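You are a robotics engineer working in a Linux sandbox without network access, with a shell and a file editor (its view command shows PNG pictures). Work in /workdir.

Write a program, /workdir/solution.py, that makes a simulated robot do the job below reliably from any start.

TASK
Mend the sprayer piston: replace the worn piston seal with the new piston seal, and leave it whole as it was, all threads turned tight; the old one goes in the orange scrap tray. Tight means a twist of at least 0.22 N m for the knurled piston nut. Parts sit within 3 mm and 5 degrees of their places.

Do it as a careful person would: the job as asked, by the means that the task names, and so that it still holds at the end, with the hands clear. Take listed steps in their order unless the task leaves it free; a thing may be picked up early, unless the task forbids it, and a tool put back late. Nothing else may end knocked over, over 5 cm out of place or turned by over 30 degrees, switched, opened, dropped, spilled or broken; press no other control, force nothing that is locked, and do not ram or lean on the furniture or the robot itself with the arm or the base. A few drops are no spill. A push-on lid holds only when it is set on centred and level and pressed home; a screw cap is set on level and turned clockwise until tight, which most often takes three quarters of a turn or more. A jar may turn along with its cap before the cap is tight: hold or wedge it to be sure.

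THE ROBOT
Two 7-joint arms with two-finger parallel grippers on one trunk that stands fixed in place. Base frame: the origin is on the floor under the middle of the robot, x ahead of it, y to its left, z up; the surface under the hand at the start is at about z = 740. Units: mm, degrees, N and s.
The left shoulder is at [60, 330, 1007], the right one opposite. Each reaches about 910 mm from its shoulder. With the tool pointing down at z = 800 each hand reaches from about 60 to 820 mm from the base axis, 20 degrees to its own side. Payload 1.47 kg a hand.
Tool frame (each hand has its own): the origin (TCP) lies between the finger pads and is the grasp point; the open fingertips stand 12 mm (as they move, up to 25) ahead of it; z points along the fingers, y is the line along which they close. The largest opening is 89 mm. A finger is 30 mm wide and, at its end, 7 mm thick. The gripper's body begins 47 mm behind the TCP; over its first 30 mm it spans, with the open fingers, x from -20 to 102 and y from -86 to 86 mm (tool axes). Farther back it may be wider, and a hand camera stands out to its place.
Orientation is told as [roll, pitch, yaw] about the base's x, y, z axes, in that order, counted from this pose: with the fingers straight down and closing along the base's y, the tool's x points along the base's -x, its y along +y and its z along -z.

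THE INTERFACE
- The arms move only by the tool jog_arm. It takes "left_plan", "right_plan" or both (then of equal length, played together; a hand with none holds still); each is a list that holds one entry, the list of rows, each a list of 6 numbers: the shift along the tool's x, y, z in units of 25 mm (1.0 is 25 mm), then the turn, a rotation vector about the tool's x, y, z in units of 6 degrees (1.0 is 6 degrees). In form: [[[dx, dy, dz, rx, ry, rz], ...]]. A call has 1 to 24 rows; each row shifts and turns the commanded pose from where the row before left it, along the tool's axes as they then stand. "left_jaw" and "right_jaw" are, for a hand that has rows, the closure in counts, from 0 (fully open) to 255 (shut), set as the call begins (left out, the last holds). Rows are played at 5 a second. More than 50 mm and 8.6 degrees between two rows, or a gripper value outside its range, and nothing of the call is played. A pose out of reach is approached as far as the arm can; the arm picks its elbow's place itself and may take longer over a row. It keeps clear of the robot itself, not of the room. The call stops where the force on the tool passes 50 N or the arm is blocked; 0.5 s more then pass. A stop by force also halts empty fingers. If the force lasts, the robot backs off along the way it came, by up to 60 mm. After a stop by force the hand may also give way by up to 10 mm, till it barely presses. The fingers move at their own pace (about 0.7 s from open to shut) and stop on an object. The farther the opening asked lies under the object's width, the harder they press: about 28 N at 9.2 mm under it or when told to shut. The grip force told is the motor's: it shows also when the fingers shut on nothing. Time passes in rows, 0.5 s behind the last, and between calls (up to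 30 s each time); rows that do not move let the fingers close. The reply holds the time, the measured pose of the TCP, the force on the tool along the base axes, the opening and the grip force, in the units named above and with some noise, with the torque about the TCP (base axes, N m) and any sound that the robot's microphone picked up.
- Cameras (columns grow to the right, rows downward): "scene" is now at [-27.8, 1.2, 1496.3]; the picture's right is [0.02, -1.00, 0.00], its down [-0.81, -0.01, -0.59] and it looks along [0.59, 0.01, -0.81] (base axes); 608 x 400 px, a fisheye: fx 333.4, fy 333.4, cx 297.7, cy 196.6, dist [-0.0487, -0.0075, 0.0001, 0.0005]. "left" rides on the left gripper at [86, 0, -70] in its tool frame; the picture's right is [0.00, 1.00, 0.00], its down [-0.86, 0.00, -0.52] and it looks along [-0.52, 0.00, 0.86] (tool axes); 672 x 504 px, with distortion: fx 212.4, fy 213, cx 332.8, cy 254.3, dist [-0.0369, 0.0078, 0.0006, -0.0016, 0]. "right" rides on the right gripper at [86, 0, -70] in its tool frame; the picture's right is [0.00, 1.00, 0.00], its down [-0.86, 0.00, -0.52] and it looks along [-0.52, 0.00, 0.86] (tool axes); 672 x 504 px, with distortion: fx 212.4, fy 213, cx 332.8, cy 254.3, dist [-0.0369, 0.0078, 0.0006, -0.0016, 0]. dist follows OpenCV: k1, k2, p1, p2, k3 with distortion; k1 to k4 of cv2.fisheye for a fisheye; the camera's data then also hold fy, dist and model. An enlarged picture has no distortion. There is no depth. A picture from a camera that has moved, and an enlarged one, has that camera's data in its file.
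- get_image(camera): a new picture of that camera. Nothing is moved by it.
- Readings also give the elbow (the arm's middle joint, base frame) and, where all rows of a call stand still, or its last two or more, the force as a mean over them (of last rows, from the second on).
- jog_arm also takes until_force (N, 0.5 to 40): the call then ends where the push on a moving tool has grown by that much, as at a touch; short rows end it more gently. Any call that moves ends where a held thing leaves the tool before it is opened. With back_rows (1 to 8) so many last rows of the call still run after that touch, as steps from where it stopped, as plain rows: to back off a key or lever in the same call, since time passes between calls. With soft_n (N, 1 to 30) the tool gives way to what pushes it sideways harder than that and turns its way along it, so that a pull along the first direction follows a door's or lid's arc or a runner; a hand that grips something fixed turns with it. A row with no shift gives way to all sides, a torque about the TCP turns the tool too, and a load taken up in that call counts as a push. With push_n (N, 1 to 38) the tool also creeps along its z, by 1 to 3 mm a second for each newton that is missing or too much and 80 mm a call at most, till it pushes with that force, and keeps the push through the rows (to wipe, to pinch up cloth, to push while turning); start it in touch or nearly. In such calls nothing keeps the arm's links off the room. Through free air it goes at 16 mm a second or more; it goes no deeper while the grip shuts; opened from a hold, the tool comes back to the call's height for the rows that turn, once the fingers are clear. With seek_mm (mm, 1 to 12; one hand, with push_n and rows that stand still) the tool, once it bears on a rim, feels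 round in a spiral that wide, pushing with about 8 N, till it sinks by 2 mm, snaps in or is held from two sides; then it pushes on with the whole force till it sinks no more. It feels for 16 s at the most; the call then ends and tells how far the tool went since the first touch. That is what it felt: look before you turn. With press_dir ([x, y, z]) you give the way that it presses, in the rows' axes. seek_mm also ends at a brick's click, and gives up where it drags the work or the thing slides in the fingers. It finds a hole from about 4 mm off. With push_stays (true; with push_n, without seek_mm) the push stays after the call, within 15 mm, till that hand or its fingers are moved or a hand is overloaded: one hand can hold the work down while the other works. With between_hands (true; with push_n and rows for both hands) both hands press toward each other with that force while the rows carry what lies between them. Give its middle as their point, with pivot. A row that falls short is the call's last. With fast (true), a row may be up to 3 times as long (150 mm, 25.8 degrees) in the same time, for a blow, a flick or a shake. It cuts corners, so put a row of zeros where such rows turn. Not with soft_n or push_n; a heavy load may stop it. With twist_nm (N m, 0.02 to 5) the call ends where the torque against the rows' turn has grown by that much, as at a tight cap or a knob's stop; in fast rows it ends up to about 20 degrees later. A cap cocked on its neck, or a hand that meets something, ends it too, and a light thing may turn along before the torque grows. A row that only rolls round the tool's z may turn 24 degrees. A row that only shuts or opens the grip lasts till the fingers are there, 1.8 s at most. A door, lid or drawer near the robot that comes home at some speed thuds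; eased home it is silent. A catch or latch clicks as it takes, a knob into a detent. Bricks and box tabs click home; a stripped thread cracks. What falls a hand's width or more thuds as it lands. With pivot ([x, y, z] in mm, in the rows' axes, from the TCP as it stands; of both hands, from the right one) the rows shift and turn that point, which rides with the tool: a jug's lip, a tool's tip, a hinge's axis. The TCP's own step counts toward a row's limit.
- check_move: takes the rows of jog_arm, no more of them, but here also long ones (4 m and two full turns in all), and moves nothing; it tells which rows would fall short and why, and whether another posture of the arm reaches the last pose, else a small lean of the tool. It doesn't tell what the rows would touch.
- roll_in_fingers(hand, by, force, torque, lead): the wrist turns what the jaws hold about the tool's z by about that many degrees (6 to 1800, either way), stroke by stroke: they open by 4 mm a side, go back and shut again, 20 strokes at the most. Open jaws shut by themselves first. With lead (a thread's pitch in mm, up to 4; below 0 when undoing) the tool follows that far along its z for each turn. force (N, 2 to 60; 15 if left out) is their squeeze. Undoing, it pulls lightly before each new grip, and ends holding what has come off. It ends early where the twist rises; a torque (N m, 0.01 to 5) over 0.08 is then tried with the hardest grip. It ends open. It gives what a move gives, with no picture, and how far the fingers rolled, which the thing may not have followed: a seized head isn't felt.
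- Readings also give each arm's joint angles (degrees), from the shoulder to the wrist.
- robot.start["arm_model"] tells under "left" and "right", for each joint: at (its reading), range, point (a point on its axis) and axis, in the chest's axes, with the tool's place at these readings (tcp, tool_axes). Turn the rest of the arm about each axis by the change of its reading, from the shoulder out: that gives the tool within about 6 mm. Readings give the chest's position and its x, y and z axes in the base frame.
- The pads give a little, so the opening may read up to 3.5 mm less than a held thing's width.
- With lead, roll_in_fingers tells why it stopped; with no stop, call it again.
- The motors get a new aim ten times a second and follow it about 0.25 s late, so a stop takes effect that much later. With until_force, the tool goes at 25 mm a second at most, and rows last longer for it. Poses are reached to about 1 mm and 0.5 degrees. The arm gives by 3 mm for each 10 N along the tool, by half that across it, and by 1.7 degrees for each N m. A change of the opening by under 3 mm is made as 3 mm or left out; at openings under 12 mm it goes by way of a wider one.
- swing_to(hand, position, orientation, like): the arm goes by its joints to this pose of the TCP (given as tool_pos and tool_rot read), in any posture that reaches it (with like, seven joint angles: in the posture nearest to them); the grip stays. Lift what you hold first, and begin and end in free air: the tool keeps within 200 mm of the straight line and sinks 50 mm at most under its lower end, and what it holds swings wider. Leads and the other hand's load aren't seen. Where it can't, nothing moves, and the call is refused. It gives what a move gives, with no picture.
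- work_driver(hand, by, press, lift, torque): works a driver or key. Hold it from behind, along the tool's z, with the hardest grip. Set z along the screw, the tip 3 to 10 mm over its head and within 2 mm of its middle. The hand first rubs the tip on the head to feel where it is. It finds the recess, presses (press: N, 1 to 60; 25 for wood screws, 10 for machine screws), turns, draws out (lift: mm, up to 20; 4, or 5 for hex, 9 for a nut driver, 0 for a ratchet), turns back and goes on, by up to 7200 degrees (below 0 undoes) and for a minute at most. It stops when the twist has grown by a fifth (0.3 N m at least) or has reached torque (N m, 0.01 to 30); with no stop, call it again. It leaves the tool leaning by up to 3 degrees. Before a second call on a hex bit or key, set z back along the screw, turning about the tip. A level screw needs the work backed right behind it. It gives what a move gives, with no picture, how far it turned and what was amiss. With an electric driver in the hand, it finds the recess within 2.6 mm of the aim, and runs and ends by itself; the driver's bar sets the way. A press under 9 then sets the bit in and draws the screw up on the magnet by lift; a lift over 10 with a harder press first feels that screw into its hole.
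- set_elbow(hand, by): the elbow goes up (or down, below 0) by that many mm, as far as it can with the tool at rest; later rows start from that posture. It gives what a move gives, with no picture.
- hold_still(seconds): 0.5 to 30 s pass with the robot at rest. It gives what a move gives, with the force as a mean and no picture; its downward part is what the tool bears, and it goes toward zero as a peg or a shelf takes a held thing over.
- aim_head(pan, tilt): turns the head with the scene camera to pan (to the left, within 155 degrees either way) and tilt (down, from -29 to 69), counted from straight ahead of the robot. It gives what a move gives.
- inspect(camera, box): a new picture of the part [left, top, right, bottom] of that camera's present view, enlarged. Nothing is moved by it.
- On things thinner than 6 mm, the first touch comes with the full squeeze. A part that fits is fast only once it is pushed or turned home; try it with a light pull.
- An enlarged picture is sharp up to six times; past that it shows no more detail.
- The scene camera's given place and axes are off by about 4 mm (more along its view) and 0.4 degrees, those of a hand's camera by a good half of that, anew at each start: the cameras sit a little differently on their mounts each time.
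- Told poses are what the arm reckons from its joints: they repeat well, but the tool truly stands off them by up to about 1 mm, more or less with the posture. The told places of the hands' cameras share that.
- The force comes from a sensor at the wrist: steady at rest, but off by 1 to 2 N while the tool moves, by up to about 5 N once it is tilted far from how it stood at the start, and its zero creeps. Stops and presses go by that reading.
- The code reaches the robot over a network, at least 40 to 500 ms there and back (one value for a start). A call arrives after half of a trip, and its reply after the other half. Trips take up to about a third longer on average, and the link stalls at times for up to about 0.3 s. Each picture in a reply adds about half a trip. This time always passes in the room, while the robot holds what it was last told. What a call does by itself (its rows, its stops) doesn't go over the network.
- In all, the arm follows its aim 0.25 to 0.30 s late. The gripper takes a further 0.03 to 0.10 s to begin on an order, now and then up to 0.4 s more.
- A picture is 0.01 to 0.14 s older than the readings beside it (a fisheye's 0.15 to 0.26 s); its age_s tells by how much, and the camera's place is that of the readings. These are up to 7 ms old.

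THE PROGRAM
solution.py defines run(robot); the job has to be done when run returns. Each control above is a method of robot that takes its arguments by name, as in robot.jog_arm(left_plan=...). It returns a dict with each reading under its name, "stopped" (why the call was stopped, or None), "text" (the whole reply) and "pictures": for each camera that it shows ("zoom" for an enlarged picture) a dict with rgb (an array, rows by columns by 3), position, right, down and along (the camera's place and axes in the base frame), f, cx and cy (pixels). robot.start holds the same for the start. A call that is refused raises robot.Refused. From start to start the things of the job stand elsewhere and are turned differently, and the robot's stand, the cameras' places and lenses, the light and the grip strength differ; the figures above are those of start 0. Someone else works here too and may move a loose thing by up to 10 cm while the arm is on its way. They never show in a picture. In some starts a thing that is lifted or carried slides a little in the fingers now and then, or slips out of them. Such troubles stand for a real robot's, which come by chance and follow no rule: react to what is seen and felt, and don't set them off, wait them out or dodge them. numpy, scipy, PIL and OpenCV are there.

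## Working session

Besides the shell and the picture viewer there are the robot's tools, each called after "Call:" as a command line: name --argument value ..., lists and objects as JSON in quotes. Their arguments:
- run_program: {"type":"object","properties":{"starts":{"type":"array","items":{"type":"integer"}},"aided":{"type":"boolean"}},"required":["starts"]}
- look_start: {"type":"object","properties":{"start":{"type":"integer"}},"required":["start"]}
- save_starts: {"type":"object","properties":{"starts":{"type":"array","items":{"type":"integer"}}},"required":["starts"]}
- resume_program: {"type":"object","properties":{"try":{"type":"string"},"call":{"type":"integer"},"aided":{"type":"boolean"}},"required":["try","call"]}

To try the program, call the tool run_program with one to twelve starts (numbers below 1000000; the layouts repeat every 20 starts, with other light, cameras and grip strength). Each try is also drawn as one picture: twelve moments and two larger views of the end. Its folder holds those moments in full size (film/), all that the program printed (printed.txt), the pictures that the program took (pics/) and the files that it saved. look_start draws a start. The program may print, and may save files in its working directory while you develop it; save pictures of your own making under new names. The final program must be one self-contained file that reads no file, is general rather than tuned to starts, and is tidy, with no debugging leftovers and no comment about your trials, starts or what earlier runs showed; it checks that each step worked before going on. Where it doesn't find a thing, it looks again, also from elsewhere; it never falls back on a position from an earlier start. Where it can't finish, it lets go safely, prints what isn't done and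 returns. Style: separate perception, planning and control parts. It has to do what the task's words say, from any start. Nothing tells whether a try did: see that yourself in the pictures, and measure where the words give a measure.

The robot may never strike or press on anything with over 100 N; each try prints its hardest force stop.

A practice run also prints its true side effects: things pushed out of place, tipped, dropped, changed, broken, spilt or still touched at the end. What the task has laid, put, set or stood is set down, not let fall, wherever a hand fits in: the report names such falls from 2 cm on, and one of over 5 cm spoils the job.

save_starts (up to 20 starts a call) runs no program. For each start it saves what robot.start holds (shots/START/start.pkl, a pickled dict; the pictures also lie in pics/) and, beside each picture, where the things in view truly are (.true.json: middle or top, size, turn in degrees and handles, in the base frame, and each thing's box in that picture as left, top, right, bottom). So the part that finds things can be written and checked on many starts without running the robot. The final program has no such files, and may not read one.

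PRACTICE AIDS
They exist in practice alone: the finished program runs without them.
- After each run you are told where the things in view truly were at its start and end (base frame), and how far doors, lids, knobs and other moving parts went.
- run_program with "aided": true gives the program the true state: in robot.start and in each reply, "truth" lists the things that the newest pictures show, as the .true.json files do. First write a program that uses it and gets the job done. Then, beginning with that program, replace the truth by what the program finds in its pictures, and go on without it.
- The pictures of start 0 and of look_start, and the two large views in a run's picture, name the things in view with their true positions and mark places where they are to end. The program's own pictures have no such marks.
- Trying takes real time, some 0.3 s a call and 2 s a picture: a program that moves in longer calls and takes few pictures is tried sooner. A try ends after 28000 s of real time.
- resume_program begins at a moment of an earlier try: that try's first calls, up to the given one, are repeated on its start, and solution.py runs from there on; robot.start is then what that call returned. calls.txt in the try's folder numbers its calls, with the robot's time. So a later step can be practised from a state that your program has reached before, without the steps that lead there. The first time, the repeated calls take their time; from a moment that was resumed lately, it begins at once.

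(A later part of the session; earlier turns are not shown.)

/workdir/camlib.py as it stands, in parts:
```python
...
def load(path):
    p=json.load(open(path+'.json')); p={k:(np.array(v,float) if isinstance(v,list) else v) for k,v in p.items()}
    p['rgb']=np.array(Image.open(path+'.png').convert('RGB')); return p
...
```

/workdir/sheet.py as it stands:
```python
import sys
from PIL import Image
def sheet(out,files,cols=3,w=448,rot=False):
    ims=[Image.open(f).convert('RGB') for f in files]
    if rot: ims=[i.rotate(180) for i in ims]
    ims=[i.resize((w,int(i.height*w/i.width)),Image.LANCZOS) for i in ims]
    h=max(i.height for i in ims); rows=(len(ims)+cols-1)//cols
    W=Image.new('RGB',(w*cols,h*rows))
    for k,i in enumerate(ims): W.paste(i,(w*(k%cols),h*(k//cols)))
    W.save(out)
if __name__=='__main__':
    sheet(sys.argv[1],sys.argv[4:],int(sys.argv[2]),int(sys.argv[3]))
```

Call:
run_program --starts '[32,33,34,35,36,37,38,39]' --aided true

```text
start 32: the program crashed; ended at 8 s after 5 calls; force stops 0; side effects: none; picture: runs/010_start32/film.png
truly, at the start (base frame, mm): new piston seal middle [566.0, -19.0, 747.0], turned 73.0 degrees; blue packing ring middle [640.0, 20.0, 821.0], turned -90.0 degrees; leather packing ring middle [640.0, 20.0, 832.0], turned -90.0 degrees; blue packing ring middle [640.0, 20.0, 843.0], turned -90.0 degrees; brass gland middle [640.0, 20.0, 855.0], turned -90.0 degrees; knurled piston nut middle [640.0, 20.0, 875.0], turned -90.0 degrees; worn piston seal middle [640.0, 20.0, 809.0], turned -90.0 degrees; scrap top [636.0, -203.0, 744.0], turned -59.0 degrees
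truly, at the end (base frame, mm): new piston seal middle [566.0, -19.0, 747.0], turned 73.0 degrees; blue packing ring middle [640.0, 20.0, 821.0], turned -90.0 degrees; leather packing ring middle [640.0, 20.0, 832.0], turned -90.0 degrees; blue packing ring middle [640.0, 20.0, 843.0], turned -90.0 degrees; brass gland middle [640.0, 20.0, 855.0], turned -90.0 degrees; knurled piston nut middle [640.0, 20.0, 875.0], turned -90.0 degrees; worn piston seal middle [640.0, 20.0, 809.0], turned -90.0 degrees; scrap top [636.0, -203.0, 744.0], turned -59.0 degrees; door buffer middle [480.0, 435.0, 752.0], turned -90.0 degrees; arm cover middle [530.0, 406.0, 757.0], turned -90.0 degrees; hinge damper middle [527.0, 464.0, 762.0], turned -90.0 degrees; white sample box right front ear middle [470.0, -541.0, 741.0], turned to -0.0 degrees (shut 90.0, open 0.0)
truly, parts that move: white sample box right front ear turns from 90 (shut) to 0 (open) degrees: -0 at the start, -0 to -0 on the way, -0 at the end
Traceback (most recent call last):
  File "solution.py", line 71, in run
    S=g('knurled piston nut'); N=g('new piston seal'); TR=g('orange scrap tray')
                                                          ~^^^^^^^^^^^^^^^^^^^^^
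  File "solution.py", line 70, in <lambda>
    g=lambda n:np.array([t for t in tru if t['name']==n][0]['centre'][:2])
                        ~~~~~~~~~~~~~~~~~~~~~~~~~~~~~~~~^^^
IndexError: list index out of range

start 33: the program ran to its end; ended at 13 s after 11 calls; force stops 0; side effects: none; picture: runs/010_start33/film.png
truly, at the start (base frame, mm): new piston seal middle [412.0, 69.0, 747.0], turned -108.0 degrees; blue packing ring middle [540.0, 120.0, 821.0], turned -90.0 degrees; leather packing ring middle [540.0, 120.0, 832.0], turned -90.0 degrees; blue packing ring middle [540.0, 120.0, 843.0], turned -90.0 degrees; brass gland middle [540.0, 120.0, 855.0], turned -90.0 degrees; knurled piston nut middle [540.0, 120.0, 875.0], turned -90.0 degrees; worn piston seal middle [540.0, 120.0, 809.0], turned -90.0 degrees; scrap top [603.0, -62.0, 744.0], turned -119.0 degrees; orange scrap tray middle [603.0, -62.0, 752.0], turned -119.0 degrees
truly, at the end (base frame, mm): new piston seal middle [412.0, 69.0, 747.0], turned -108.0 degrees; blue packing ring middle [540.0, 120.0, 821.0], turned -90.0 degrees; leather packing ring middle [540.0, 120.0, 832.0], turned -90.0 degrees; blue packing ring middle [540.0, 120.0, 843.0], turned -90.0 degrees; brass gland middle [540.0, 120.0, 855.0], turned -90.0 degrees; knurled piston nut middle [540.0, 120.0, 875.0], turned -90.0 degrees; worn piston seal middle [540.0, 120.0, 809.0], turned -90.0 degrees; scrap top [603.0, -62.0, 744.0], turned -119.0 degrees; orange scrap tray middle [603.0, -62.0, 752.0], turned -119.0 degrees; sprayer pump barrel middle [854.0, -157.0, 815.0], turned -60.0 degrees; leaflet middle [801.0, 159.0, 873.0], turned -86.0 degrees; white sample box right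 front ear middle [370.0, -441.0, 741.0], turned to -0.0 degrees (shut 90.0, open 0.0); yellow sample block middle [650.0, -410.0, 749.0], turned -86.0 degrees; white sample box inner wall middle [475.0, -389.0, 741.0], turned to 0.0 degrees (shut 90.0, open 0.0); white sample box wall top middle [475.0, -416.0, 741.0], turned to -0.0 degrees (shut 90.0, open 0.0); white sample box front wall middle [475.0, -443.0, 741.0], turned to -0.0 degrees (shut 90.0, open 0.0)
truly, parts that move: white sample box right front ear turns from 90 (shut) to 0 (open) degrees: -0 at the start, -0 to -0 on the way, -0 at the end; white sample box inner wall turns from 90 (shut) to 0 (open) degrees: 0 at the start, 0 to 0 on the way, 0 at the end; white sample box wall top turns from 90 (shut) to 0 (open) degrees: -0 at the start, -0 to -0 on the way, -0 at the end; white sample box front wall turns from 90 (shut) to 0 (open) degrees: -0 at the start, -0 to -0 on the way, -0 at the end; white sample box right side turns from 90 (shut) to 0 (open) degrees: 0 at the start, 0 to 0 on the way, 0 at the end

start 34: the program crashed; ended at 8 s after 5 calls; force stops 0; side effects: none; picture: runs/010_start34/film.png
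truly, at the start (base frame, mm): new piston seal middle [586.0, -50.0, 747.0], turned 5.0 degrees; blue packing ring middle [540.0, 70.0, 821.0], turned -90.0 degrees; leather packing ring middle [540.0, 70.0, 832.0], turned -90.0 degrees; blue packing ring middle [540.0, 70.0, 843.0], turned -90.0 degrees; brass gland middle [540.0, 70.0, 855.0], turned -90.0 degrees; knurled piston nut middle [540.0, 70.0, 875.0], turned -90.0 degrees; worn piston seal middle [540.0, 70.0, 809.0], turned -90.0 degrees; scrap top [593.0, -163.0, 744.0], turned -106.0 degrees
truly, at the end (base frame, mm): new piston seal middle [586.0, -50.0, 747.0], turned 5.0 degrees; blue packing ring middle [540.0, 70.0, 821.0], turned -90.0 degrees; leather packing ring middle [540.0, 70.0, 832.0], turned -90.0 degrees; blue packing ring middle [540.0, 70.0, 843.0], turned -90.0 degrees; brass gland middle [540.0, 70.0, 855.0], turned -90.0 degrees; knurled piston nut middle [540.0, 70.0, 875.0], turned -90.0 degrees; worn piston seal middle [540.0, 70.0, 809.0], turned -90.0 degrees; scrap top [593.0, -163.0, 744.0], turned -106.0 degrees; arm cover middle [430.0, 456.0, 757.0], turned -90.0 degrees; door buffer middle [380.0, 485.0, 752.0], turned -90.0 degrees; white sample box right front ear middle [370.0, -491.0, 741.0], turned to -0.0 degrees (shut 90.0, open 0.0); hinge damper middle [427.0, 514.0, 762.0], turned -90.0 degrees; white sample box inner wall middle [475.0, -439.0, 741.0], turned to 0.0 degrees (shut 90.0, open 0.0); flange cover middle [477.0, 485.0, 755.0], turned -90.0 degrees; white sample box wall top middle [475.0, -466.0, 741.0], turned to -0.0 degrees (shut 90.0, open 0.0); white sample box front wall middle [475.0, -493.0, 741.0], turned to -0.0 degrees (shut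 90.0, open 0.0)
truly, parts that move: white sample box right front ear turns from 90 (shut) to 0 (open) degrees: -0 at the start, -0 to -0 on the way, -0 at the end; white sample box inner wall turns from 90 (shut) to 0 (open) degrees: 0 at the start, 0 to 0 on the way, 0 at the end; white sample box wall top turns from 90 (shut) to 0 (open) degrees: -0 at the start, -0 to -0 on the way, -0 at the end; white sample box front wall turns from 90 (shut) to 0 (open) degrees: -0 at the start, -0 to -0 on the way, -0 at the end
Traceback (most recent call last):
  File "solution.py", line 71, in run
    S=g('knurled piston nut'); N=g('new piston seal'); TR=g('orange scrap tray')
                                                          ~^^^^^^^^^^^^^^^^^^^^^
  File "solution.py", line 70, in <lambda>
    g=lambda n:np.array([t for t in tru if t['name']==n][0]['centre'][:2])
                        ~~~~~~~~~~~~~~~~~~~~~~~~~~~~~~~~^^^
IndexError: list index out of range

start 35: the program ran to its end; ended at 16 s after 11 calls; force stops 0; side effects: none; picture: runs/010_start35/film.png
truly, at the start (base frame, mm): new piston seal middle [698.0, 107.0, 747.0], turned 6.0 degrees; blue packing ring middle [590.0, 120.0, 821.0], turned -90.0 degrees; leather packing ring middle [590.0, 120.0, 832.0], turned -90.0 degrees; blue packing ring middle [590.0, 120.0, 843.0], turned -90.0 degrees; brass gland middle [590.0, 120.0, 855.0], turned -90.0 degrees; knurled piston nut middle [590.0, 120.0, 875.0], turned -90.0 degrees; worn piston seal middle [590.0, 120.0, 809.0], turned -90.0 degrees; scrap top [543.0, -66.0, 744.0], turned -79.0 degrees; orange scrap tray middle [543.0, -66.0, 752.0], turned -79.0 degrees; arm cover middle [480.0, 506.0, 757.0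], turned -90.0 degrees
truly, at the end (base frame, mm): new piston seal middle [698.0, 107.0, 747.0], turned 6.0 degrees; blue packing ring middle [590.0, 120.0, 821.0], turned -90.0 degrees; leather packing ring middle [590.0, 120.0, 832.0], turned -90.0 degrees; blue packing ring middle [590.0, 120.0, 843.0], turned -90.0 degrees; brass gland middle [590.0, 120.0, 855.0], turned -90.0 degrees; knurled piston nut middle [590.0, 120.0, 875.0], turned -90.0 degrees; worn piston seal middle [590.0, 120.0, 809.0], turned -90.0 degrees; scrap top [543.0, -66.0, 744.0], turned -79.0 degrees; orange scrap tray middle [543.0, -66.0, 752.0], turned -79.0 degrees; white sample box inner wall middle [525.0, -390.0, 741.0], turned to 0.0 degrees (shut 90.0, open 0.0); sprayer pump barrel middle [904.0, -157.0, 815.0], turned -60.0 degrees; white sample box right front ear middle [420.0, -441.0, 741.0], turned to -0.0 degrees (shut 90.0, open 0.0); leaflet middle [876.0, 138.0, 873.0], turned -80.0 degrees; white sample box wall top middle [525.0, -416.0, 741.0], turned to -0.0 degrees (shut 90.0, open 0.0); yellow sample block middle [700.0, -410.0, 749.0], turned -86.0 degrees; white sample box front wall middle [525.0, -443.0, 741.0], turned to -0.0 degrees (shut 90.0, open 0.0)
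truly, parts that move: white sample box right front ear turns from 90 (shut) to 0 (open) degrees: -0 at the start, -0 to -0 on the way, -0 at the end; white sample box inner wall turns from 90 (shut) to 0 (open) degrees: 0 at the start, 0 to 0 on the way, 0 at the end; white sample box wall top turns from 90 (shut) to 0 (open) degrees: -0 at the start, -0 to -0 on the way, -0 at the end; white sample box right side turns from 90 (shut) to 0 (open) degrees: 0 at the start, 0 to 0 on the way, 0 at the end; white sample box front wall turns from 90 (shut) to 0 (open) degrees: -0 at the start, -0 to -0 on the way, -0 at the end

start 36: the program crashed; ended at 7 s after 5 calls; force stops 0; side effects: none; picture: runs/010_start36/film.png
truly, at the start (base frame, mm): new piston seal middle [444.0, -100.0, 747.0], turned -146.0 degrees; blue packing ring middle [540.0, -30.0, 821.0], turned -90.0 degrees; leather packing ring middle [540.0, -30.0, 832.0], turned -90.0 degrees; blue packing ring middle [540.0, -30.0, 843.0], turned -90.0 degrees; brass gland middle [540.0, -30.0, 855.0], turned -90.0 degrees; knurled piston nut middle [540.0, -30.0, 875.0], turned -90.0 degrees; worn piston seal middle [540.0, -30.0, 809.0], turned -90.0 degrees; scrap top [581.0, -203.0, 744.0], turned 88.0 degrees
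truly, at the end (base frame, mm): new piston seal middle [444.0, -100.0, 747.0], turned -146.0 degrees; blue packing ring middle [540.0, -30.0, 821.0], turned -90.0 degrees; leather packing ring middle [540.0, -30.0, 832.0], turned -90.0 degrees; blue packing ring middle [540.0, -30.0, 843.0], turned -90.0 degrees; brass gland middle [540.0, -30.0, 855.0], turned -90.0 degrees; knurled piston nut middle [540.0, -30.0, 875.0], turned -90.0 degrees; worn piston seal middle [540.0, -30.0, 809.0], turned -90.0 degrees; scrap top [581.0, -203.0, 744.0], turned 88.0 degrees; door buffer middle [380.0, 385.0, 752.0], turned -90.0 degrees; arm cover middle [430.0, 356.0, 757.0], turned -90.0 degrees; hinge damper middle [427.0, 414.0, 762.0], turned -90.0 degrees; flange cover middle [477.0, 385.0, 755.0], turned -90.0 degrees; fittings board middle [505.0, 385.0, 752.0], turned -90.0 degrees; yellow taped hinge middle [586.0, 385.0, 766.0], turned -90.0 degrees; white sample box right front ear middle [370.0, -591.0, 741.0], turned to -0.0 degrees (shut 90.0, open 0.0)
truly, parts that move: white sample box right front ear turns from 90 (shut) to 0 (open) degrees: -0 at the start, -0 to -0 on the way, -0 at the end
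Traceback (most recent call last):
  File "solution.py", line 71, in run
    S=g('knurled piston nut'); N=g('new piston seal'); TR=g('orange scrap tray')
                                                          ~^^^^^^^^^^^^^^^^^^^^^
  File "solution.py", line 70, in <lambda>
    g=lambda n:np.array([t for t in tru if t['name']==n][0]['centre'][:2])
                        ~~~~~~~~~~~~~~~~~~~~~~~~~~~~~~~~^^^
IndexError: list index out of range

start 37: the program ran to its end; ended at 19 s after 12 calls; force stops 0; side effects: none; picture: runs/010_start37/film.png
truly, at the start (base frame, mm): new piston seal middle [550.0, 39.0, 747.0], turned -113.0 degrees; blue packing ring middle [640.0, 120.0, 821.0], turned -90.0 degrees; leather packing ring middle [640.0, 120.0, 832.0], turned -90.0 degrees; blue packing ring middle [640.0, 120.0, 843.0], turned -90.0 degrees; brass gland middle [640.0, 120.0, 855.0], turned -90.0 degrees; knurled piston nut middle [640.0, 120.0, 875.0], turned -90.0 degrees; worn piston seal middle [640.0, 120.0, 809.0], turned -90.0 degrees; scrap top [612.0, -95.0, 744.0], turned -71.0 degrees; orange scrap tray middle [612.0, -95.0, 752.0], turned -71.0 degrees; white sample box inner wall middle [575.0, -389.0, 741.0], turned to 0.0 degrees (shut 90.0, open 0.0); white sample box right front ear middle [470.0, -441.0, 741.0], turned to -0.0 degrees (shut 90.0, open 0.0); white sample box wall top middle [575.0, -416.0, 741.0], turned to -0.0 degrees (shut 90.0, open 0.0)
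truly, at the end (base frame, mm): new piston seal middle [550.0, 39.0, 747.0], turned -113.0 degrees; blue packing ring middle [640.0, 120.0, 821.0], turned -90.0 degrees; leather packing ring middle [640.0, 120.0, 832.0], turned -90.0 degrees; blue packing ring middle [640.0, 120.0, 843.0], turned -90.0 degrees; brass gland middle [640.0, 120.0, 855.0], turned -90.0 degrees; knurled piston nut middle [640.0, 120.0, 875.0], turned -90.0 degrees; worn piston seal middle [640.0, 120.0, 809.0], turned -90.0 degrees; scrap top [612.0, -95.0, 744.0], turned -71.0 degrees; orange scrap tray middle [612.0, -95.0, 752.0], turned -71.0 degrees; white sample box inner wall middle [575.0, -389.0, 741.0], turned to 0.0 degrees (shut 90.0, open 0.0); sprayer pump barrel middle [954.0, -157.0, 815.0], turned -60.0 degrees; white sample box wall top middle [575.0, -416.0, 741.0], turned to -0.0 degrees (shut 90.0, open 0.0); yellow sample block middle [750.0, -410.0, 749.0], turned -86.0 degrees; white sample box front wall middle [575.0, -443.0, 741.0], turned to -0.0 degrees (shut 90.0, open 0.0); white sample box left front ear middle [680.0, -441.0, 741.0], turned to -0.0 degrees (shut 90.0, open 0.0); white sample box right front ear middle [470.0, -441.0, 741.0], turned to -0.0 degrees (shut 90.0, open 0.0)
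truly, parts that move: white sample box inner wall turns from 90 (shut) to 0 (open) degrees: 0 at the start, 0 to 0 on the way, 0 at the end; white sample box right front ear turns from 90 (shut) to 0 (open) degrees: -0 at the start, -0 to -0 on the way, -0 at the end; white sample box wall top turns from 90 (shut) to 0 (open) degrees: -0 at the start, -0 to -0 on the way, -0 at the end; white sample box front wall turns from 90 (shut) to 0 (open) degrees: -0 at the start, -0 to -0 on the way, -0 at the end; white sample box left front ear turns from 90 (shut) to 0 (open) degrees: -0 at the start, -0 to -0 on the way, -0 at the end

start 38: the program crashed; ended at 8 s after 5 calls; force stops 0; side effects: none; picture: runs/010_start38/film.png
truly, at the start (base frame, mm): new piston seal middle [580.0, -201.0, 747.0], turned 62.0 degrees; blue packing ring middle [690.0, 70.0, 821.0], turned -90.0 degrees; leather packing ring middle [690.0, 70.0, 832.0], turned -90.0 degrees; blue packing ring middle [690.0, 70.0, 843.0], turned -90.0 degrees; brass gland middle [690.0, 70.0, 855.0], turned -90.0 degrees; knurled piston nut middle [690.0, 70.0, 875.0], turned -90.0 degrees; worn piston seal middle [690.0, 70.0, 809.0], turned -90.0 degrees; scrap top [736.0, -143.0, 744.0], turned -123.0 degrees
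truly, at the end (base frame, mm): new piston seal middle [580.0, -201.0, 747.0], turned 62.0 degrees; blue packing ring middle [690.0, 70.0, 821.0], turned -90.0 degrees; leather packing ring middle [690.0, 70.0, 832.0], turned -90.0 degrees; blue packing ring middle [690.0, 70.0, 843.0], turned -90.0 degrees; brass gland middle [690.0, 70.0, 855.0], turned -90.0 degrees; knurled piston nut middle [690.0, 70.0, 875.0], turned -90.0 degrees; worn piston seal middle [690.0, 70.0, 809.0], turned -90.0 degrees; scrap top [736.0, -143.0, 744.0], turned -123.0 degrees; door buffer middle [530.0, 485.0, 752.0], turned -90.0 degrees
Traceback (most recent call last):
  File "solution.py", line 71, in run
    S=g('knurled piston nut'); N=g('new piston seal'); TR=g('orange scrap tray')
                                                          ~^^^^^^^^^^^^^^^^^^^^^
  File "solution.py", line 70, in <lambda>
    g=lambda n:np.array([t for t in tru if t['name']==n][0]['centre'][:2])
                        ~~~~~~~~~~~~~~~~~~~~~~~~~~~~~~~~^^^
IndexError: list index out of range

start 39: the program ran to its end; ended at 14 s after 11 calls; force stops 0; side effects: none; picture: runs/010_start39/film.png
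truly, at the start (base frame, mm): new piston seal middle [392.0, -150.0, 747.0], turned -59.0 degrees; blue packing ring middle [490.0, 70.0, 821.0], turned -90.0 degrees; leather packing ring middle [490.0, 70.0, 832.0], turned -90.0 degrees; blue packing ring middle [490.0, 70.0, 843.0], turned -90.0 degrees; brass gland middle [490.0, 70.0, 855.0], turned -90.0 degrees; knurled piston nut middle [490.0, 70.0, 875.0], turned -90.0 degrees; worn piston seal middle [490.0, 70.0, 809.0], turned -90.0 degrees; scrap top [516.0, -115.0, 744.0], turned -141.0 degrees; orange scrap tray middle [516.0, -115.0, 752.0], turned -141.0 degrees; white sample box inner wall middle [425.0, -439.0, 741.0], turned to 0.0 degrees (shut 90.0, open 0.0); white sample box wall top middle [425.0, -466.0, 741.0], turned to -0.0 degrees (shut 90.0, open 0.0); white sample box front wall middle [425.0, -493.0, 741.0], turned to -0.0 degrees (shut 90.0, open 0.0)
truly, at the end (base frame, mm): new piston seal middle [392.0, -150.0, 747.0], turned -59.0 degrees; blue packing ring middle [490.0, 70.0, 821.0], turned -90.0 degrees; leather packing ring middle [490.0, 70.0, 832.0], turned -90.0 degrees; blue packing ring middle [490.0, 70.0, 843.0], turned -90.0 degrees; brass gland middle [490.0, 70.0, 855.0], turned -90.0 degrees; knurled piston nut middle [490.0, 70.0, 875.0], turned -90.0 degrees; worn piston seal middle [490.0, 70.0, 809.0], turned -90.0 degrees; scrap top [516.0, -115.0, 744.0], turned -141.0 degrees; orange scrap tray middle [516.0, -115.0, 752.0], turned -141.0 degrees; leaflet middle [745.0, 94.0, 873.0], turned -99.0 degrees; sprayer pump barrel middle [804.0, -207.0, 815.0], turned -60.0 degrees; white sample box inner wall middle [425.0, -439.0, 741.0], turned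 to 0.0 degrees (shut 90.0, open 0.0); white sample box right front ear middle [320.0, -491.0, 741.0], turned to -0.0 degrees (shut 90.0, open 0.0); yellow sample block middle [600.0, -460.0, 749.0], turned -86.0 degrees; white sample box wall top middle [425.0, -466.0, 741.0], turned to -0.0 degrees (shut 90.0, open 0.0); white sample box front wall middle [425.0, -493.0, 741.0], turned to -0.0 degrees (shut 90.0, open 0.0)
truly, parts that move: white sample box inner wall turns from 90 (shut) to 0 (open) degrees: 0 at the start, 0 to 0 on the way, 0 at the end; white sample box wall top turns from 90 (shut) to 0 (open) degrees: -0 at the start, -0 to -0 on the way, -0 at the end; white sample box front wall turns from 90 (shut) to 0 (open) degrees: -0 at the start, -0 to -0 on the way, -0 at the end; white sample box right front ear turns from 90 (shut) to 0 (open) degrees: -0 at the start, -0 to -0 on the way, -0 at the end; white sample box right side turns from 90 (shut) to 0 (open) degrees: 0 at the start, 0 to 0 on the way, 0 at the end; white sample box left front ear turns from 90 (shut) to 0 (open) degrees: -0 at the start, -0 to -0 on the way, -0 at the end
```

```bash
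cd /workdir && ls runs/009_start29/pics runs/009_start31/pics && python3 sheet.py v/a.png 3 520 runs/009_start29/pics/00{0,4}_scene.png runs/009_start31/pics/004_scene.png runs/010_start34/pics/004_scene.png runs/009_start20/pics/004_scene.png runs/010_start38/pics/004_scene.png; python3 -c "
import pickle
for s in range(20):
    r=pickle.load(open(f'shots/{s}/start.pkl','rb'))
    print(s,r['left_tool_pos'],r['left_joint angles'],r['right_tool_pos'],r['right_joint angles'])
print({k:[(j['range']) for j in v['joints']] if 'joints' in v else v.keys() for k,v in r['arm_model'].items() if isinstance(v,dict)})
"
```

```text
runs/009_start29/pics:
000_left.json
000_left.png
000_right.json
000_right.png
000_scene.json
000_scene.png
005_scene.json
005_scene.png
006_zoom.json
006_zoom.png
008_left.json
008_left.png
011_left.json
011_left.png
013_left.json
013_left.png

runs/009_start31/pics:
000_left.json
000_left.png
000_right.json
000_right.png
000_scene.json
000_scene.png
005_scene.json
005_scene.png
006_zoom.json
006_zoom.png
0 [368.0, 133.7, 1170.0] [53.8, -19.2, -16.1, 101.8, -5.3, 96.7, -142.0] [361.7, -149.9, 1112.6] [62.0, -26.5, -23.1, 116.0, -10.1, 88.7, -138.7]
1 [340.8, 192.3, 1113.4] [63.8, -35.6, -25.0, 120.9, -14.3, 92.2, -137.6] [421.5, -192.1, 1065.7] [82.7, -30.2, -48.0, 118.0, -22.0, 83.7, -138.6]
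2 [356.4, 162.9, 1119.0] [69.9, -30.5, -28.5, 116.0, -14.0, 91.4, -135.4] [375.0, -112.1, 1125.6] [55.8, -18.3, -17.0, 108.5, -5.2, 89.1, -140.2]
3 [386.9, 255.5, 1100.3] [69.2, -38.3, -37.7, 119.7, -22.7, 92.3, -142.9] [381.2, -89.1, 1108.6] [45.2, -14.5, -7.1, 108.7, -1.8, 85.7, -141.5]
4 [372.3, 123.1, 1167.5] [62.6, -18.5, -22.4, 100.8, -6.9, 96.4, -139.2] [363.0, -147.4, 1149.5] [57.2, -23.4, -19.2, 108.2, -7.5, 94.1, -141.0]
5 [398.1, 236.2, 1090.8] [69.1, -34.1, -38.3, 119.3, -20.3, 88.8, -143.6] [377.4, -103.8, 1079.3] [53.4, -18.0, -15.0, 116.1, -4.6, 81.3, -140.2]
6 [363.1, 146.8, 1155.3] [49.8, -22.0, -13.7, 106.9, -5.2, 94.6, -143.4] [378.9, -98.9, 1162.5] [45.6, -13.6, -7.9, 98.8, -1.9, 94.7, -142.3]
7 [375.2, 115.3, 1125.5] [51.5, -18.4, -13.8, 109.0, -4.3, 88.8, -141.3] [350.2, -175.3, 1146.0] [65.2, -30.7, -24.8, 112.5, -12.7, 95.5, -137.8]
8 [354.2, 166.8, 1104.7] [64.3, -30.7, -25.3, 119.5, -12.6, 88.8, -137.5] [405.4, -223.8, 1098.8] [78.5, -35.2, -43.3, 116.1, -23.3, 90.9, -139.5]
9 [364.4, 143.7, 1164.0] [62.5, -22.6, -22.7, 104.4, -8.6, 96.5, -139.5] [364.0, -147.1, 1134.3] [57.0, -24.1, -19.2, 111.3, -7.7, 91.6, -140.9]
10 [360.4, 153.4, 1125.0] [62.7, -26.7, -23.5, 113.9, -10.3, 90.9, -138.6] [370.7, -126.0, 1154.1] [58.4, -19.5, -19.3, 104.4, -6.4, 94.1, -140.3]
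11 [368.2, 133.2, 1101.6] [46.2, -21.8, -10.8, 115.9, -4.0, 85.5, -143.4] [366.1, -140.6, 1143.0] [57.8, -22.8, -19.3, 108.9, -7.7, 92.5, -140.8]
12 [381.0, 91.0, 1126.3] [49.3, -14.4, -10.5, 105.6, -2.7, 88.5, -140.9] [331.5, -208.2, 1158.2] [67.6, -37.2, -25.9, 113.4, -15.6, 100.6, -136.5]
13 [420.5, 193.2, 1064.9] [38.0, -18.9, -14.4, 119.2, -4.7, 79.1, -154.8] [366.8, -136.5, 1105.0] [58.5, -23.7, -20.3, 115.7, -8.0, 86.7, -139.8]
14 [357.2, 160.3, 1108.2] [64.9, -29.2, -25.5, 117.9, -12.2, 89.1, -137.4] [400.1, -231.4, 1087.3] [77.4, -37.1, -43.0, 119.0, -24.3, 90.2, -139.2]
15 [397.2, 236.9, 1083.6] [74.9, -37.5, -41.8, 120.5, -24.0, 89.3, -140.1] [384.8, -72.2, 1146.0] [37.7, -10.4, 0.7, 98.6, 0.1, 91.8, -141.7]
16 [387.2, 58.0, 1064.4] [34.3, -10.5, 4.9, 112.1, 0.9, 78.3, -141.0] [328.3, -213.6, 1137.1] [64.0, -39.0, -24.5, 118.5, -15.2, 97.6, -137.7]
17 [409.2, 216.2, 1085.0] [84.7, -37.4, -47.1, 117.3, -26.5, 90.1, -135.9] [377.3, -103.4, 1138.3] [47.5, -15.8, -9.8, 104.7, -2.6, 90.8, -141.9]
18 [462.9, 652.2, 1123.8] [-31.5, 9.3, -8.1, 79.9, 1.2, 90.9, 140.4] [427.6, -176.1, 1065.3] [83.2, -26.5, -48.6, 116.3, -19.4, 82.3, -139.5]
19 [379.5, 98.0, 1111.8] [50.0, -16.0, -11.7, 109.3, -3.2, 86.4, -140.9] [348.0, -179.3, 1140.2] [64.5, -31.5, -24.7, 114.0, -12.7, 95.0, -138.1]
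{'left': dict_keys(['at', 'range', 'point', 'axis', 'slides', 'tcp', 'tool_axes']), 'right': dict_keys(['at', 'range', 'point', 'axis', 'slides', 'tcp', 'tool_axes'])}Traceback (most recent call last):
  File "/workdir/sheet.py", line 12, in <module>
    sheet(sys.argv[1],sys.argv[4:],int(sys.argv[2]),int(sys.argv[3]))
    ~~~~~^^^^^^^^^^^^^^^^^^^^^^^^^^^^^^^^^^^^^^^^^^^^^^^^^^^^^^^^^^^^
  File "/workdir/sheet.py", line 4, in sheet
    ims=[Image.open(f).convert('RGB') for f in files]
         ~~~~~~~~~~^^^
    fp = builtins.open(filename, "rb")
FileNotFoundError: [Errno 2] No such file or directory: 'runs/009_start29/pics/004_scene.png'
```

View /workdir/v/a.png

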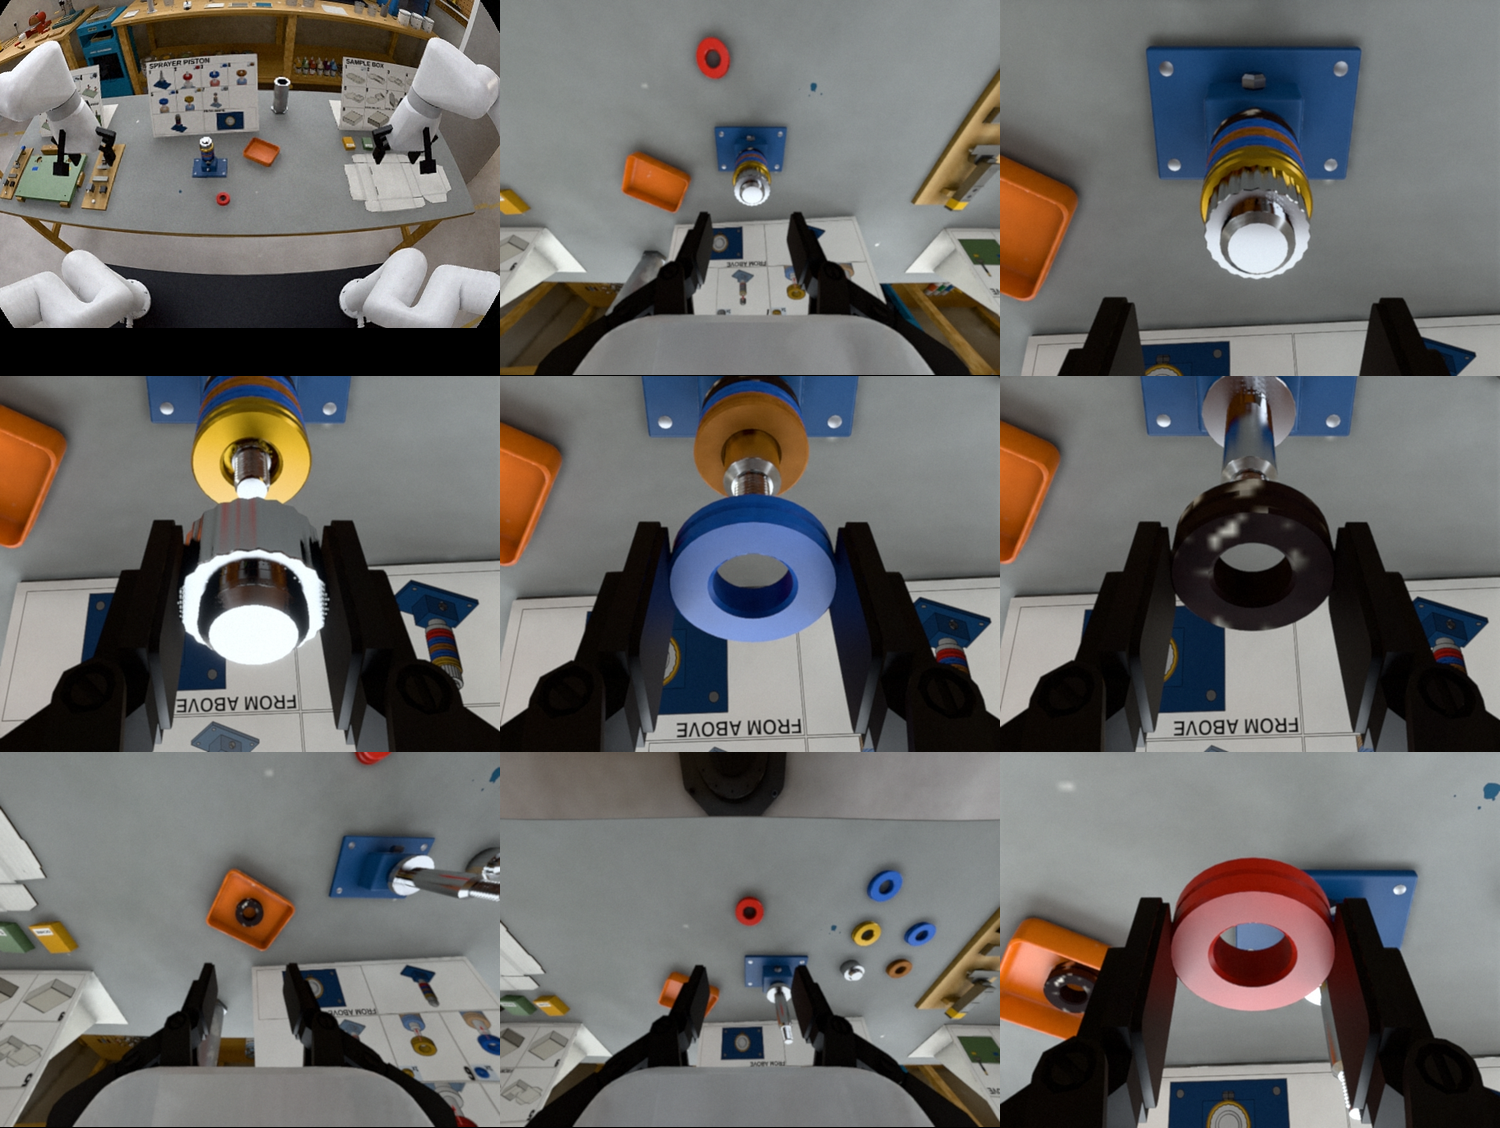

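```bash
cd /workdir && python3 sheet.py v/a.png 3 480 runs/009_start29/pics/005_scene.png runs/009_start31/pics/005_scene.png runs/009_start31/pics/006_zoom.png runs/009_start20/pics/005_scene.png runs/010_start38/pics/005_scene.png runs/010_start38/pics/006_zoom.png; cat runs/009_start29/calls.txt | cut -c1-200; python3 -c "
import pickle
r=pickle.load(open('shots/0/start.pkl','rb'))
print(r['arm_model']['left'])
print(r['arm_model']['right'])
"
```

```text
1 2.6 s jog_arm
2 6.3 s jog_arm
3 7.9 s aim_head
4 8.3 s get_image
5 8.8 s inspect
6 11.6 s jog_arm
7 11.9 s get_image
8 13.4 s jog_arm
9 13.8 s get_image
10 15.3 s jog_arm
11 15.7 s get_image
{'at': [53.81, -19.24, -16.09, 101.84, -5.31, 96.71, -142.01], 'range': [[-175.0, 175.0], [-116.0, 118.0], [-175.0, 175.0], [-3.0, 181.0], [-175.0, 175.0], [-95.0, 178.0], [-175.0, 175.0]], 'point': [[60.0, 330.0, 0.0], [60.0, 330.0, 0.0], [3.0, 407.9, 276.6], [42.9, 378.1, 293.3], [308.4, 180.0, 409.7], [308.4, 180.0, 409.7], [368.3, 133.3, 312.7]], 'axis': [[0.0, 0.0, -1.0], [0.8071, 0.5904, 0.0], [0.1946, -0.266, -0.9441], [0.6209, 0.7785, -0.0914], [-0.7831, 0.6109, -0.1162], [0.615, 0.7885, 0.0006], [0.0002, -0.0009, 1.0]], 'slides': [False, False, False, False, False, False, False], 'tcp': [368.3, 133.5, 162.9], 'tool_axes': [[-1.0, -0.0006, 0.0002], [-0.0006, 1.0, 0.0009], [-0.0002, 0.0009, -1.0]]}
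{'at': [62.01, -26.55, -23.15, 115.98, -10.11, 88.7, -138.74], 'range': [[-175.0, 175.0], [-116.0, 118.0], [-175.0, 175.0], [-3.0, 181.0], [-175.0, 175.0], [-95.0, 178.0], [-175.0, 175.0]], 'point': [[60.0, -330.0, 0.0], [60.0, -330.0, 0.0], [-1.5, -445.6, 262.1], [37.0, -417.2, 283.7], [304.5, -200.2, 352.3], [304.5, -200.2, 352.3], [361.6, -150.0, 255.3]], 'axis': [[0.0, 0.0, 1.0], [-0.883, 0.4693, 0.0], [-0.2097, -0.3946, 0.8946], [-0.6469, 0.742, 0.1757], [0.7509, 0.66, -0.0224], [-0.6602, 0.7511, 0.0001], [0.0001, 0.0002, -1.0]], 'slides': [False, False, False, False, False, False, False], 'tcp': [361.6, -150.0, 105.5], 'tool_axes': [[-1.0, -0.0008, -0.0001], [-0.0008, 1.0, 0.0002], [0.0001, 0.0002, -1.0]]}
```

View /workdir/v/a.png

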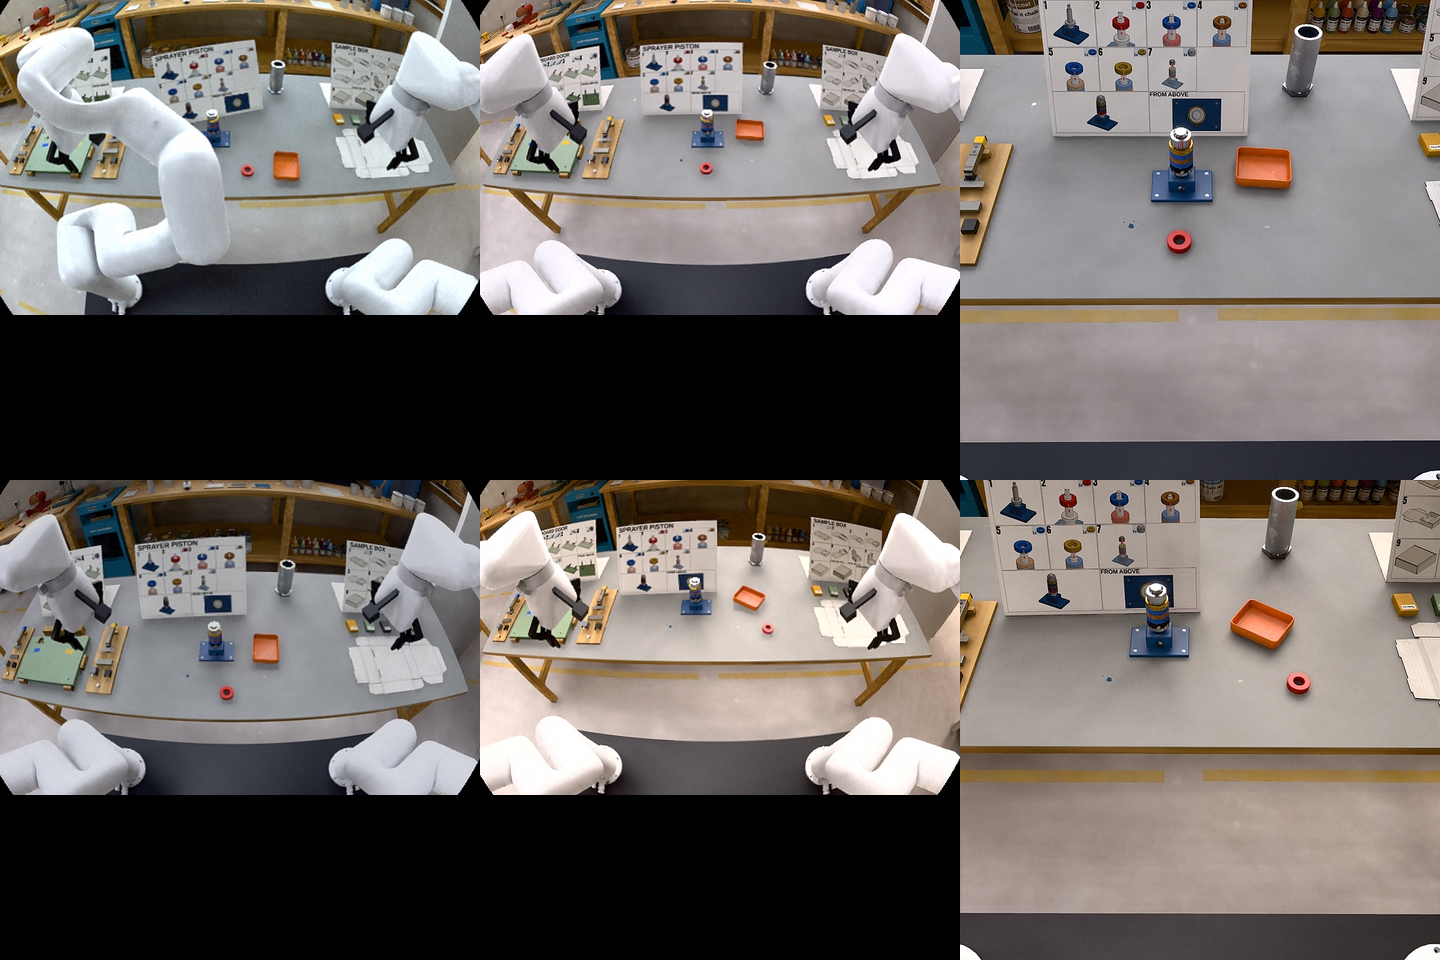

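```bash
cd /workdir && for s in runs/009_start* runs/010_start*; do python3 -c "
import json,sys
s='$s'
print(s[-2:],[json.load(open(s+'/pics/000_'+c+'.json'))['position'] for c in ('left','right')], json.load(open(s+'/pics/000_scene.json'))['along'])"; done; cut -c1-200 runs/008_start0/printed.txt | head -40
```

```text
20 [[277.3, 146.9, 1232.7], [291.1, -106.0, 1172.9]] [0.5109, -0.2956, -0.8072]
21 [[278.1, 146.9, 1240.4], [274.3, -153.3, 1178.1]] [0.6706, -0.3641, -0.6463]
22 [[251.8, 197.6, 1195.3], [291.5, -105.1, 1207.3]] [0.5639, -0.1896, -0.8038]
23 [[274.0, 290.7, 1173.1], [301.5, -57.6, 1168.5]] [0.5109, 0.1354, -0.8489]
24 [[279.2, 140.8, 1158.9], [313.2, -233.6, 1181.9]] [0.5275, -0.1985, -0.826]
25 [[255.6, 191.9, 1189.5], [294.1, -95.1, 1196.9]] [0.5779, 0.0244, -0.8157]
26 [[245.0, 208.9, 1198.1], [285.1, -127.3, 1233.7]] [0.6441, 0.0466, -0.7636]
27 [[282.4, 135.0, 1196.5], [268.9, -162.4, 1221.4]] [0.5209, -0.1582, -0.8388]
28 [[273.4, 157.6, 1215.3], [280.9, -138.2, 1184.2]] [0.5713, 0.1273, -0.8108]
29 [[366.9, 665.0, 1139.0], [279.9, -140.0, 1214.3]] [0.6184, -0.2369, -0.7493]
30 [[282.8, 132.1, 1191.0], [322.2, -218.0, 1135.4]] [0.5299, -0.2559, -0.8085]
31 [[282.0, 135.5, 1187.1], [271.1, -159.0, 1231.6]] [0.5759, -0.1311, -0.8069]
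32 [[286.3, 123.6, 1149.5], [277.2, -146.6, 1189.3]] [0.6078, -0.167, -0.7763]
33 [[248.2, 203.8, 1220.0], [297.9, -77.2, 1195.1]] [0.6043, 0.0415, -0.7957]
34 [[263.6, 176.0, 1213.5], [283.6, -132.9, 1222.4]] [0.5773, -0.0123, -0.8164]
35 [[315.8, 229.7, 1176.2], [298.7, -76.0, 1188.9]] [0.7754, -0.3623, -0.5172]
36 [[301.6, 57.9, 1184.2], [253.4, -195.6, 1236.2]] [0.6369, 0.0225, -0.7706]
37 [[319.5, 224.4, 1171.5], [349.0, -158.6, 1138.0]] [0.6093, -0.1888, -0.7701]
38 [[276.0, 150.1, 1206.4], [259.3, -184.7, 1239.2]] [0.573, -0.1641, -0.803]
39 [[280.6, 139.1, 1226.6], [329.7, -204.2, 1155.7]] [0.5931, -0.3467, -0.7267]
start 4.3 [46.2, 7.7, -15.8, 110.8, 2.4, 62.1, -90.5] [131.9, 274.9, 1291.0]
(40, 260) 9.5 [40.7, 7.1, -10.0, 111.3, 1.5, 61.5, -110.2] [132.2, 280.0, 1291.2]
(40, 260) 14.9 [41.1, 7.0, -10.4, 111.6, 1.5, 61.3, -110.3] [131.9, 280.0, 1290.9]
(40, 260) 20.3 [41.3, 7.2, -10.6, 111.3, 1.5, 61.6, -110.0] [131.9, 279.1, 1291.0]
(25, 275) 26.0 [39.5, 7.1, -8.8, 111.5, 1.4, 61.3, -125.0] [133.0, 280.0, 1291.0]
(25, 275) 31.9 [46.2, 7.2, -15.7, 111.5, 2.3, 61.4, -125.6] [130.0, 276.9, 1290.9]
(25, 275) 37.6 [39.3, 7.1, -8.5, 111.4, 1.2, 61.4, -124.8] [133.0, 281.1, 1291.1]
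(10, 290) 44.0 [44.5, 7.3, -14.0, 111.2, 2.1, 61.8, -140.7] [131.0, 278.2, 1290.9]
(10, 290) 50.6 [41.7, 7.2, -10.9, 111.3, 1.6, 61.4, -140.1] [132.1, 279.1, 1290.8]
(10, 290) 57.1 [40.2, 7.2, -9.3, 111.3, 1.4, 61.5, -140.3] [132.9, 280.0, 1291.1]
elbow 58.0 [40.2, 7.2, -9.4, 111.3, 1.3, 61.5, -140.1] [132.9, 280.0, 1291.1]
 t 58.0 (154) [490.1, 69.5, 950.0] [-0.1, -0.1, 9.7] F [0.0, -0.2, 0.2] T [0.02, 0.0, 0.0] w 54.0 0.1  ['left hand out of reach, approached as far as the arm can: row 1']
(-10, 150) 60.5 [31.9, -3.3, -17.0, 129.6, -1.1, 53.4, -119.7] [96.1, 325.9, 1302.1]
(-10, 150) 61.8 [30.3, 11.8, -15.2, 136.0, 5.6, 32.6, -124.6] [161.0, 286.8, 1282.9]
back 64.5 [37.5, 9.3, -6.5, 114.5, 1.0, 56.3, -104.7] [142.2, 275.0, 1287.9]
(-170, 250) 67.3 [23.4, -42.8, -20.2, 159.6, -15.4, 62.2, -119.6] [-83.0, 410.9, 1255.1]
(-170, 250) 68.8 [24.3, -20.7, -27.3, 170.1, -19.1, 29.8, -120.0] [15.1, 376.9, 1297.9]
back 72.9 [40.3, 9.2, -9.6, 114.8, 1.7, 56.1, -105.4] [140.1, 272.9, 1288.1]
(-10, 150) 75.1 [31.0, -3.3, -16.0, 129.5, -1.2, 53.6, -119.6] [96.0, 324.8, 1302.0]
(-10, 150) 76.4 [29.4, 11.8, -14.3, 135.9, 5.3, 32.7, -124.4] [162.1, 287.0, 1283.0]
back 79.1 [36.6, 9.4, -5.5, 114.4, 0.9, 56.3, -104.6] [143.0, 275.0, 1288.0]
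(-170, 250) 81.2 [23.9, -43.7, -20.9, 160.3, -16.0, 62.2, -119.3] [-84.9, 415.1, 1253.0]
(-170, 250) 82.4 [25.0, -20.8, -28.2, 170.1, -19.6, 30.0, -119.7] [15.1, 378.0, 1297.1]
back 86.5 [41.0, 9.3, -10.3, 114.5, 1.9, 56.3, -105.5] [139.9, 273.2, 1288.2]
(-10, 150) 88.8 [31.8, -3.2, -16.7, 129.4, -1.2, 53.5, -119.5] [97.0, 325.1, 1301.8]
(-10, 150) 90.8 [30.1, 11.8, -14.9, 136.1, 5.5, 32.5, -124.5] [162.2, 286.7, 1283.1]
back 93.5 [37.2, 9.5, -6.2, 114.3, 1.0, 56.4, -104.7] [142.9, 274.1, 1287.0]
(-170, 250) 96.3 [24.7, -43.1, -21.3, 159.5, -16.3, 62.5, -118.8] [-82.0, 416.2, 1254.0]
(-170, 250) 98.3 [25.6, -20.9, -28.8, 170.2, -20.3, 29.7, -119.1] [16.1, 379.0, 1297.1]
back 102.4 [41.8, 9.2, -11.1, 114.6, 2.0, 56.3, -105.5] [140.1, 271.9, 1288.0]
(495, -100, 915) every row is in reach ['stopped', 'every row is in reach', 'pictures']
(560, -140, 915) every row is in reach ['stopped', 'every row is in reach', 'pictures']
(560, -140, 790) every row is in reach ['stopped', 'every row is in reach', 'pictures']
(616, -138, 915) left hand would fall short: row 1 (row 1: the arm is stretched; short by 22.0 mm and 0.0 degrees; no clear posture reaches the last pose from here; it does with the tool turned by [-1
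(616, -138, 790) every row is in reach ['stopped', 'every row is in reach', 'pictures']
(580, -201, 790) left hand would fall short: row 1 (row 1: the arm is stretched; short by 23.0 mm and 0.0 degrees; no clear posture reaches the last pose from here; it does with the tool turned by [-2
(700, 110, 790) every row is in reach ['stopped', 'every row is in reach', 'pictures']
(690, 70, 940) every row is in reach ['stopped', 'every row is in reach', 'pictures']
(300, -100, 790) every row is in reach ['stopped', 'every row is in reach', 'pictures']
(220, 200, 790) every row is in reach ['stopped', 'every row is in reach', 'pictures']
```

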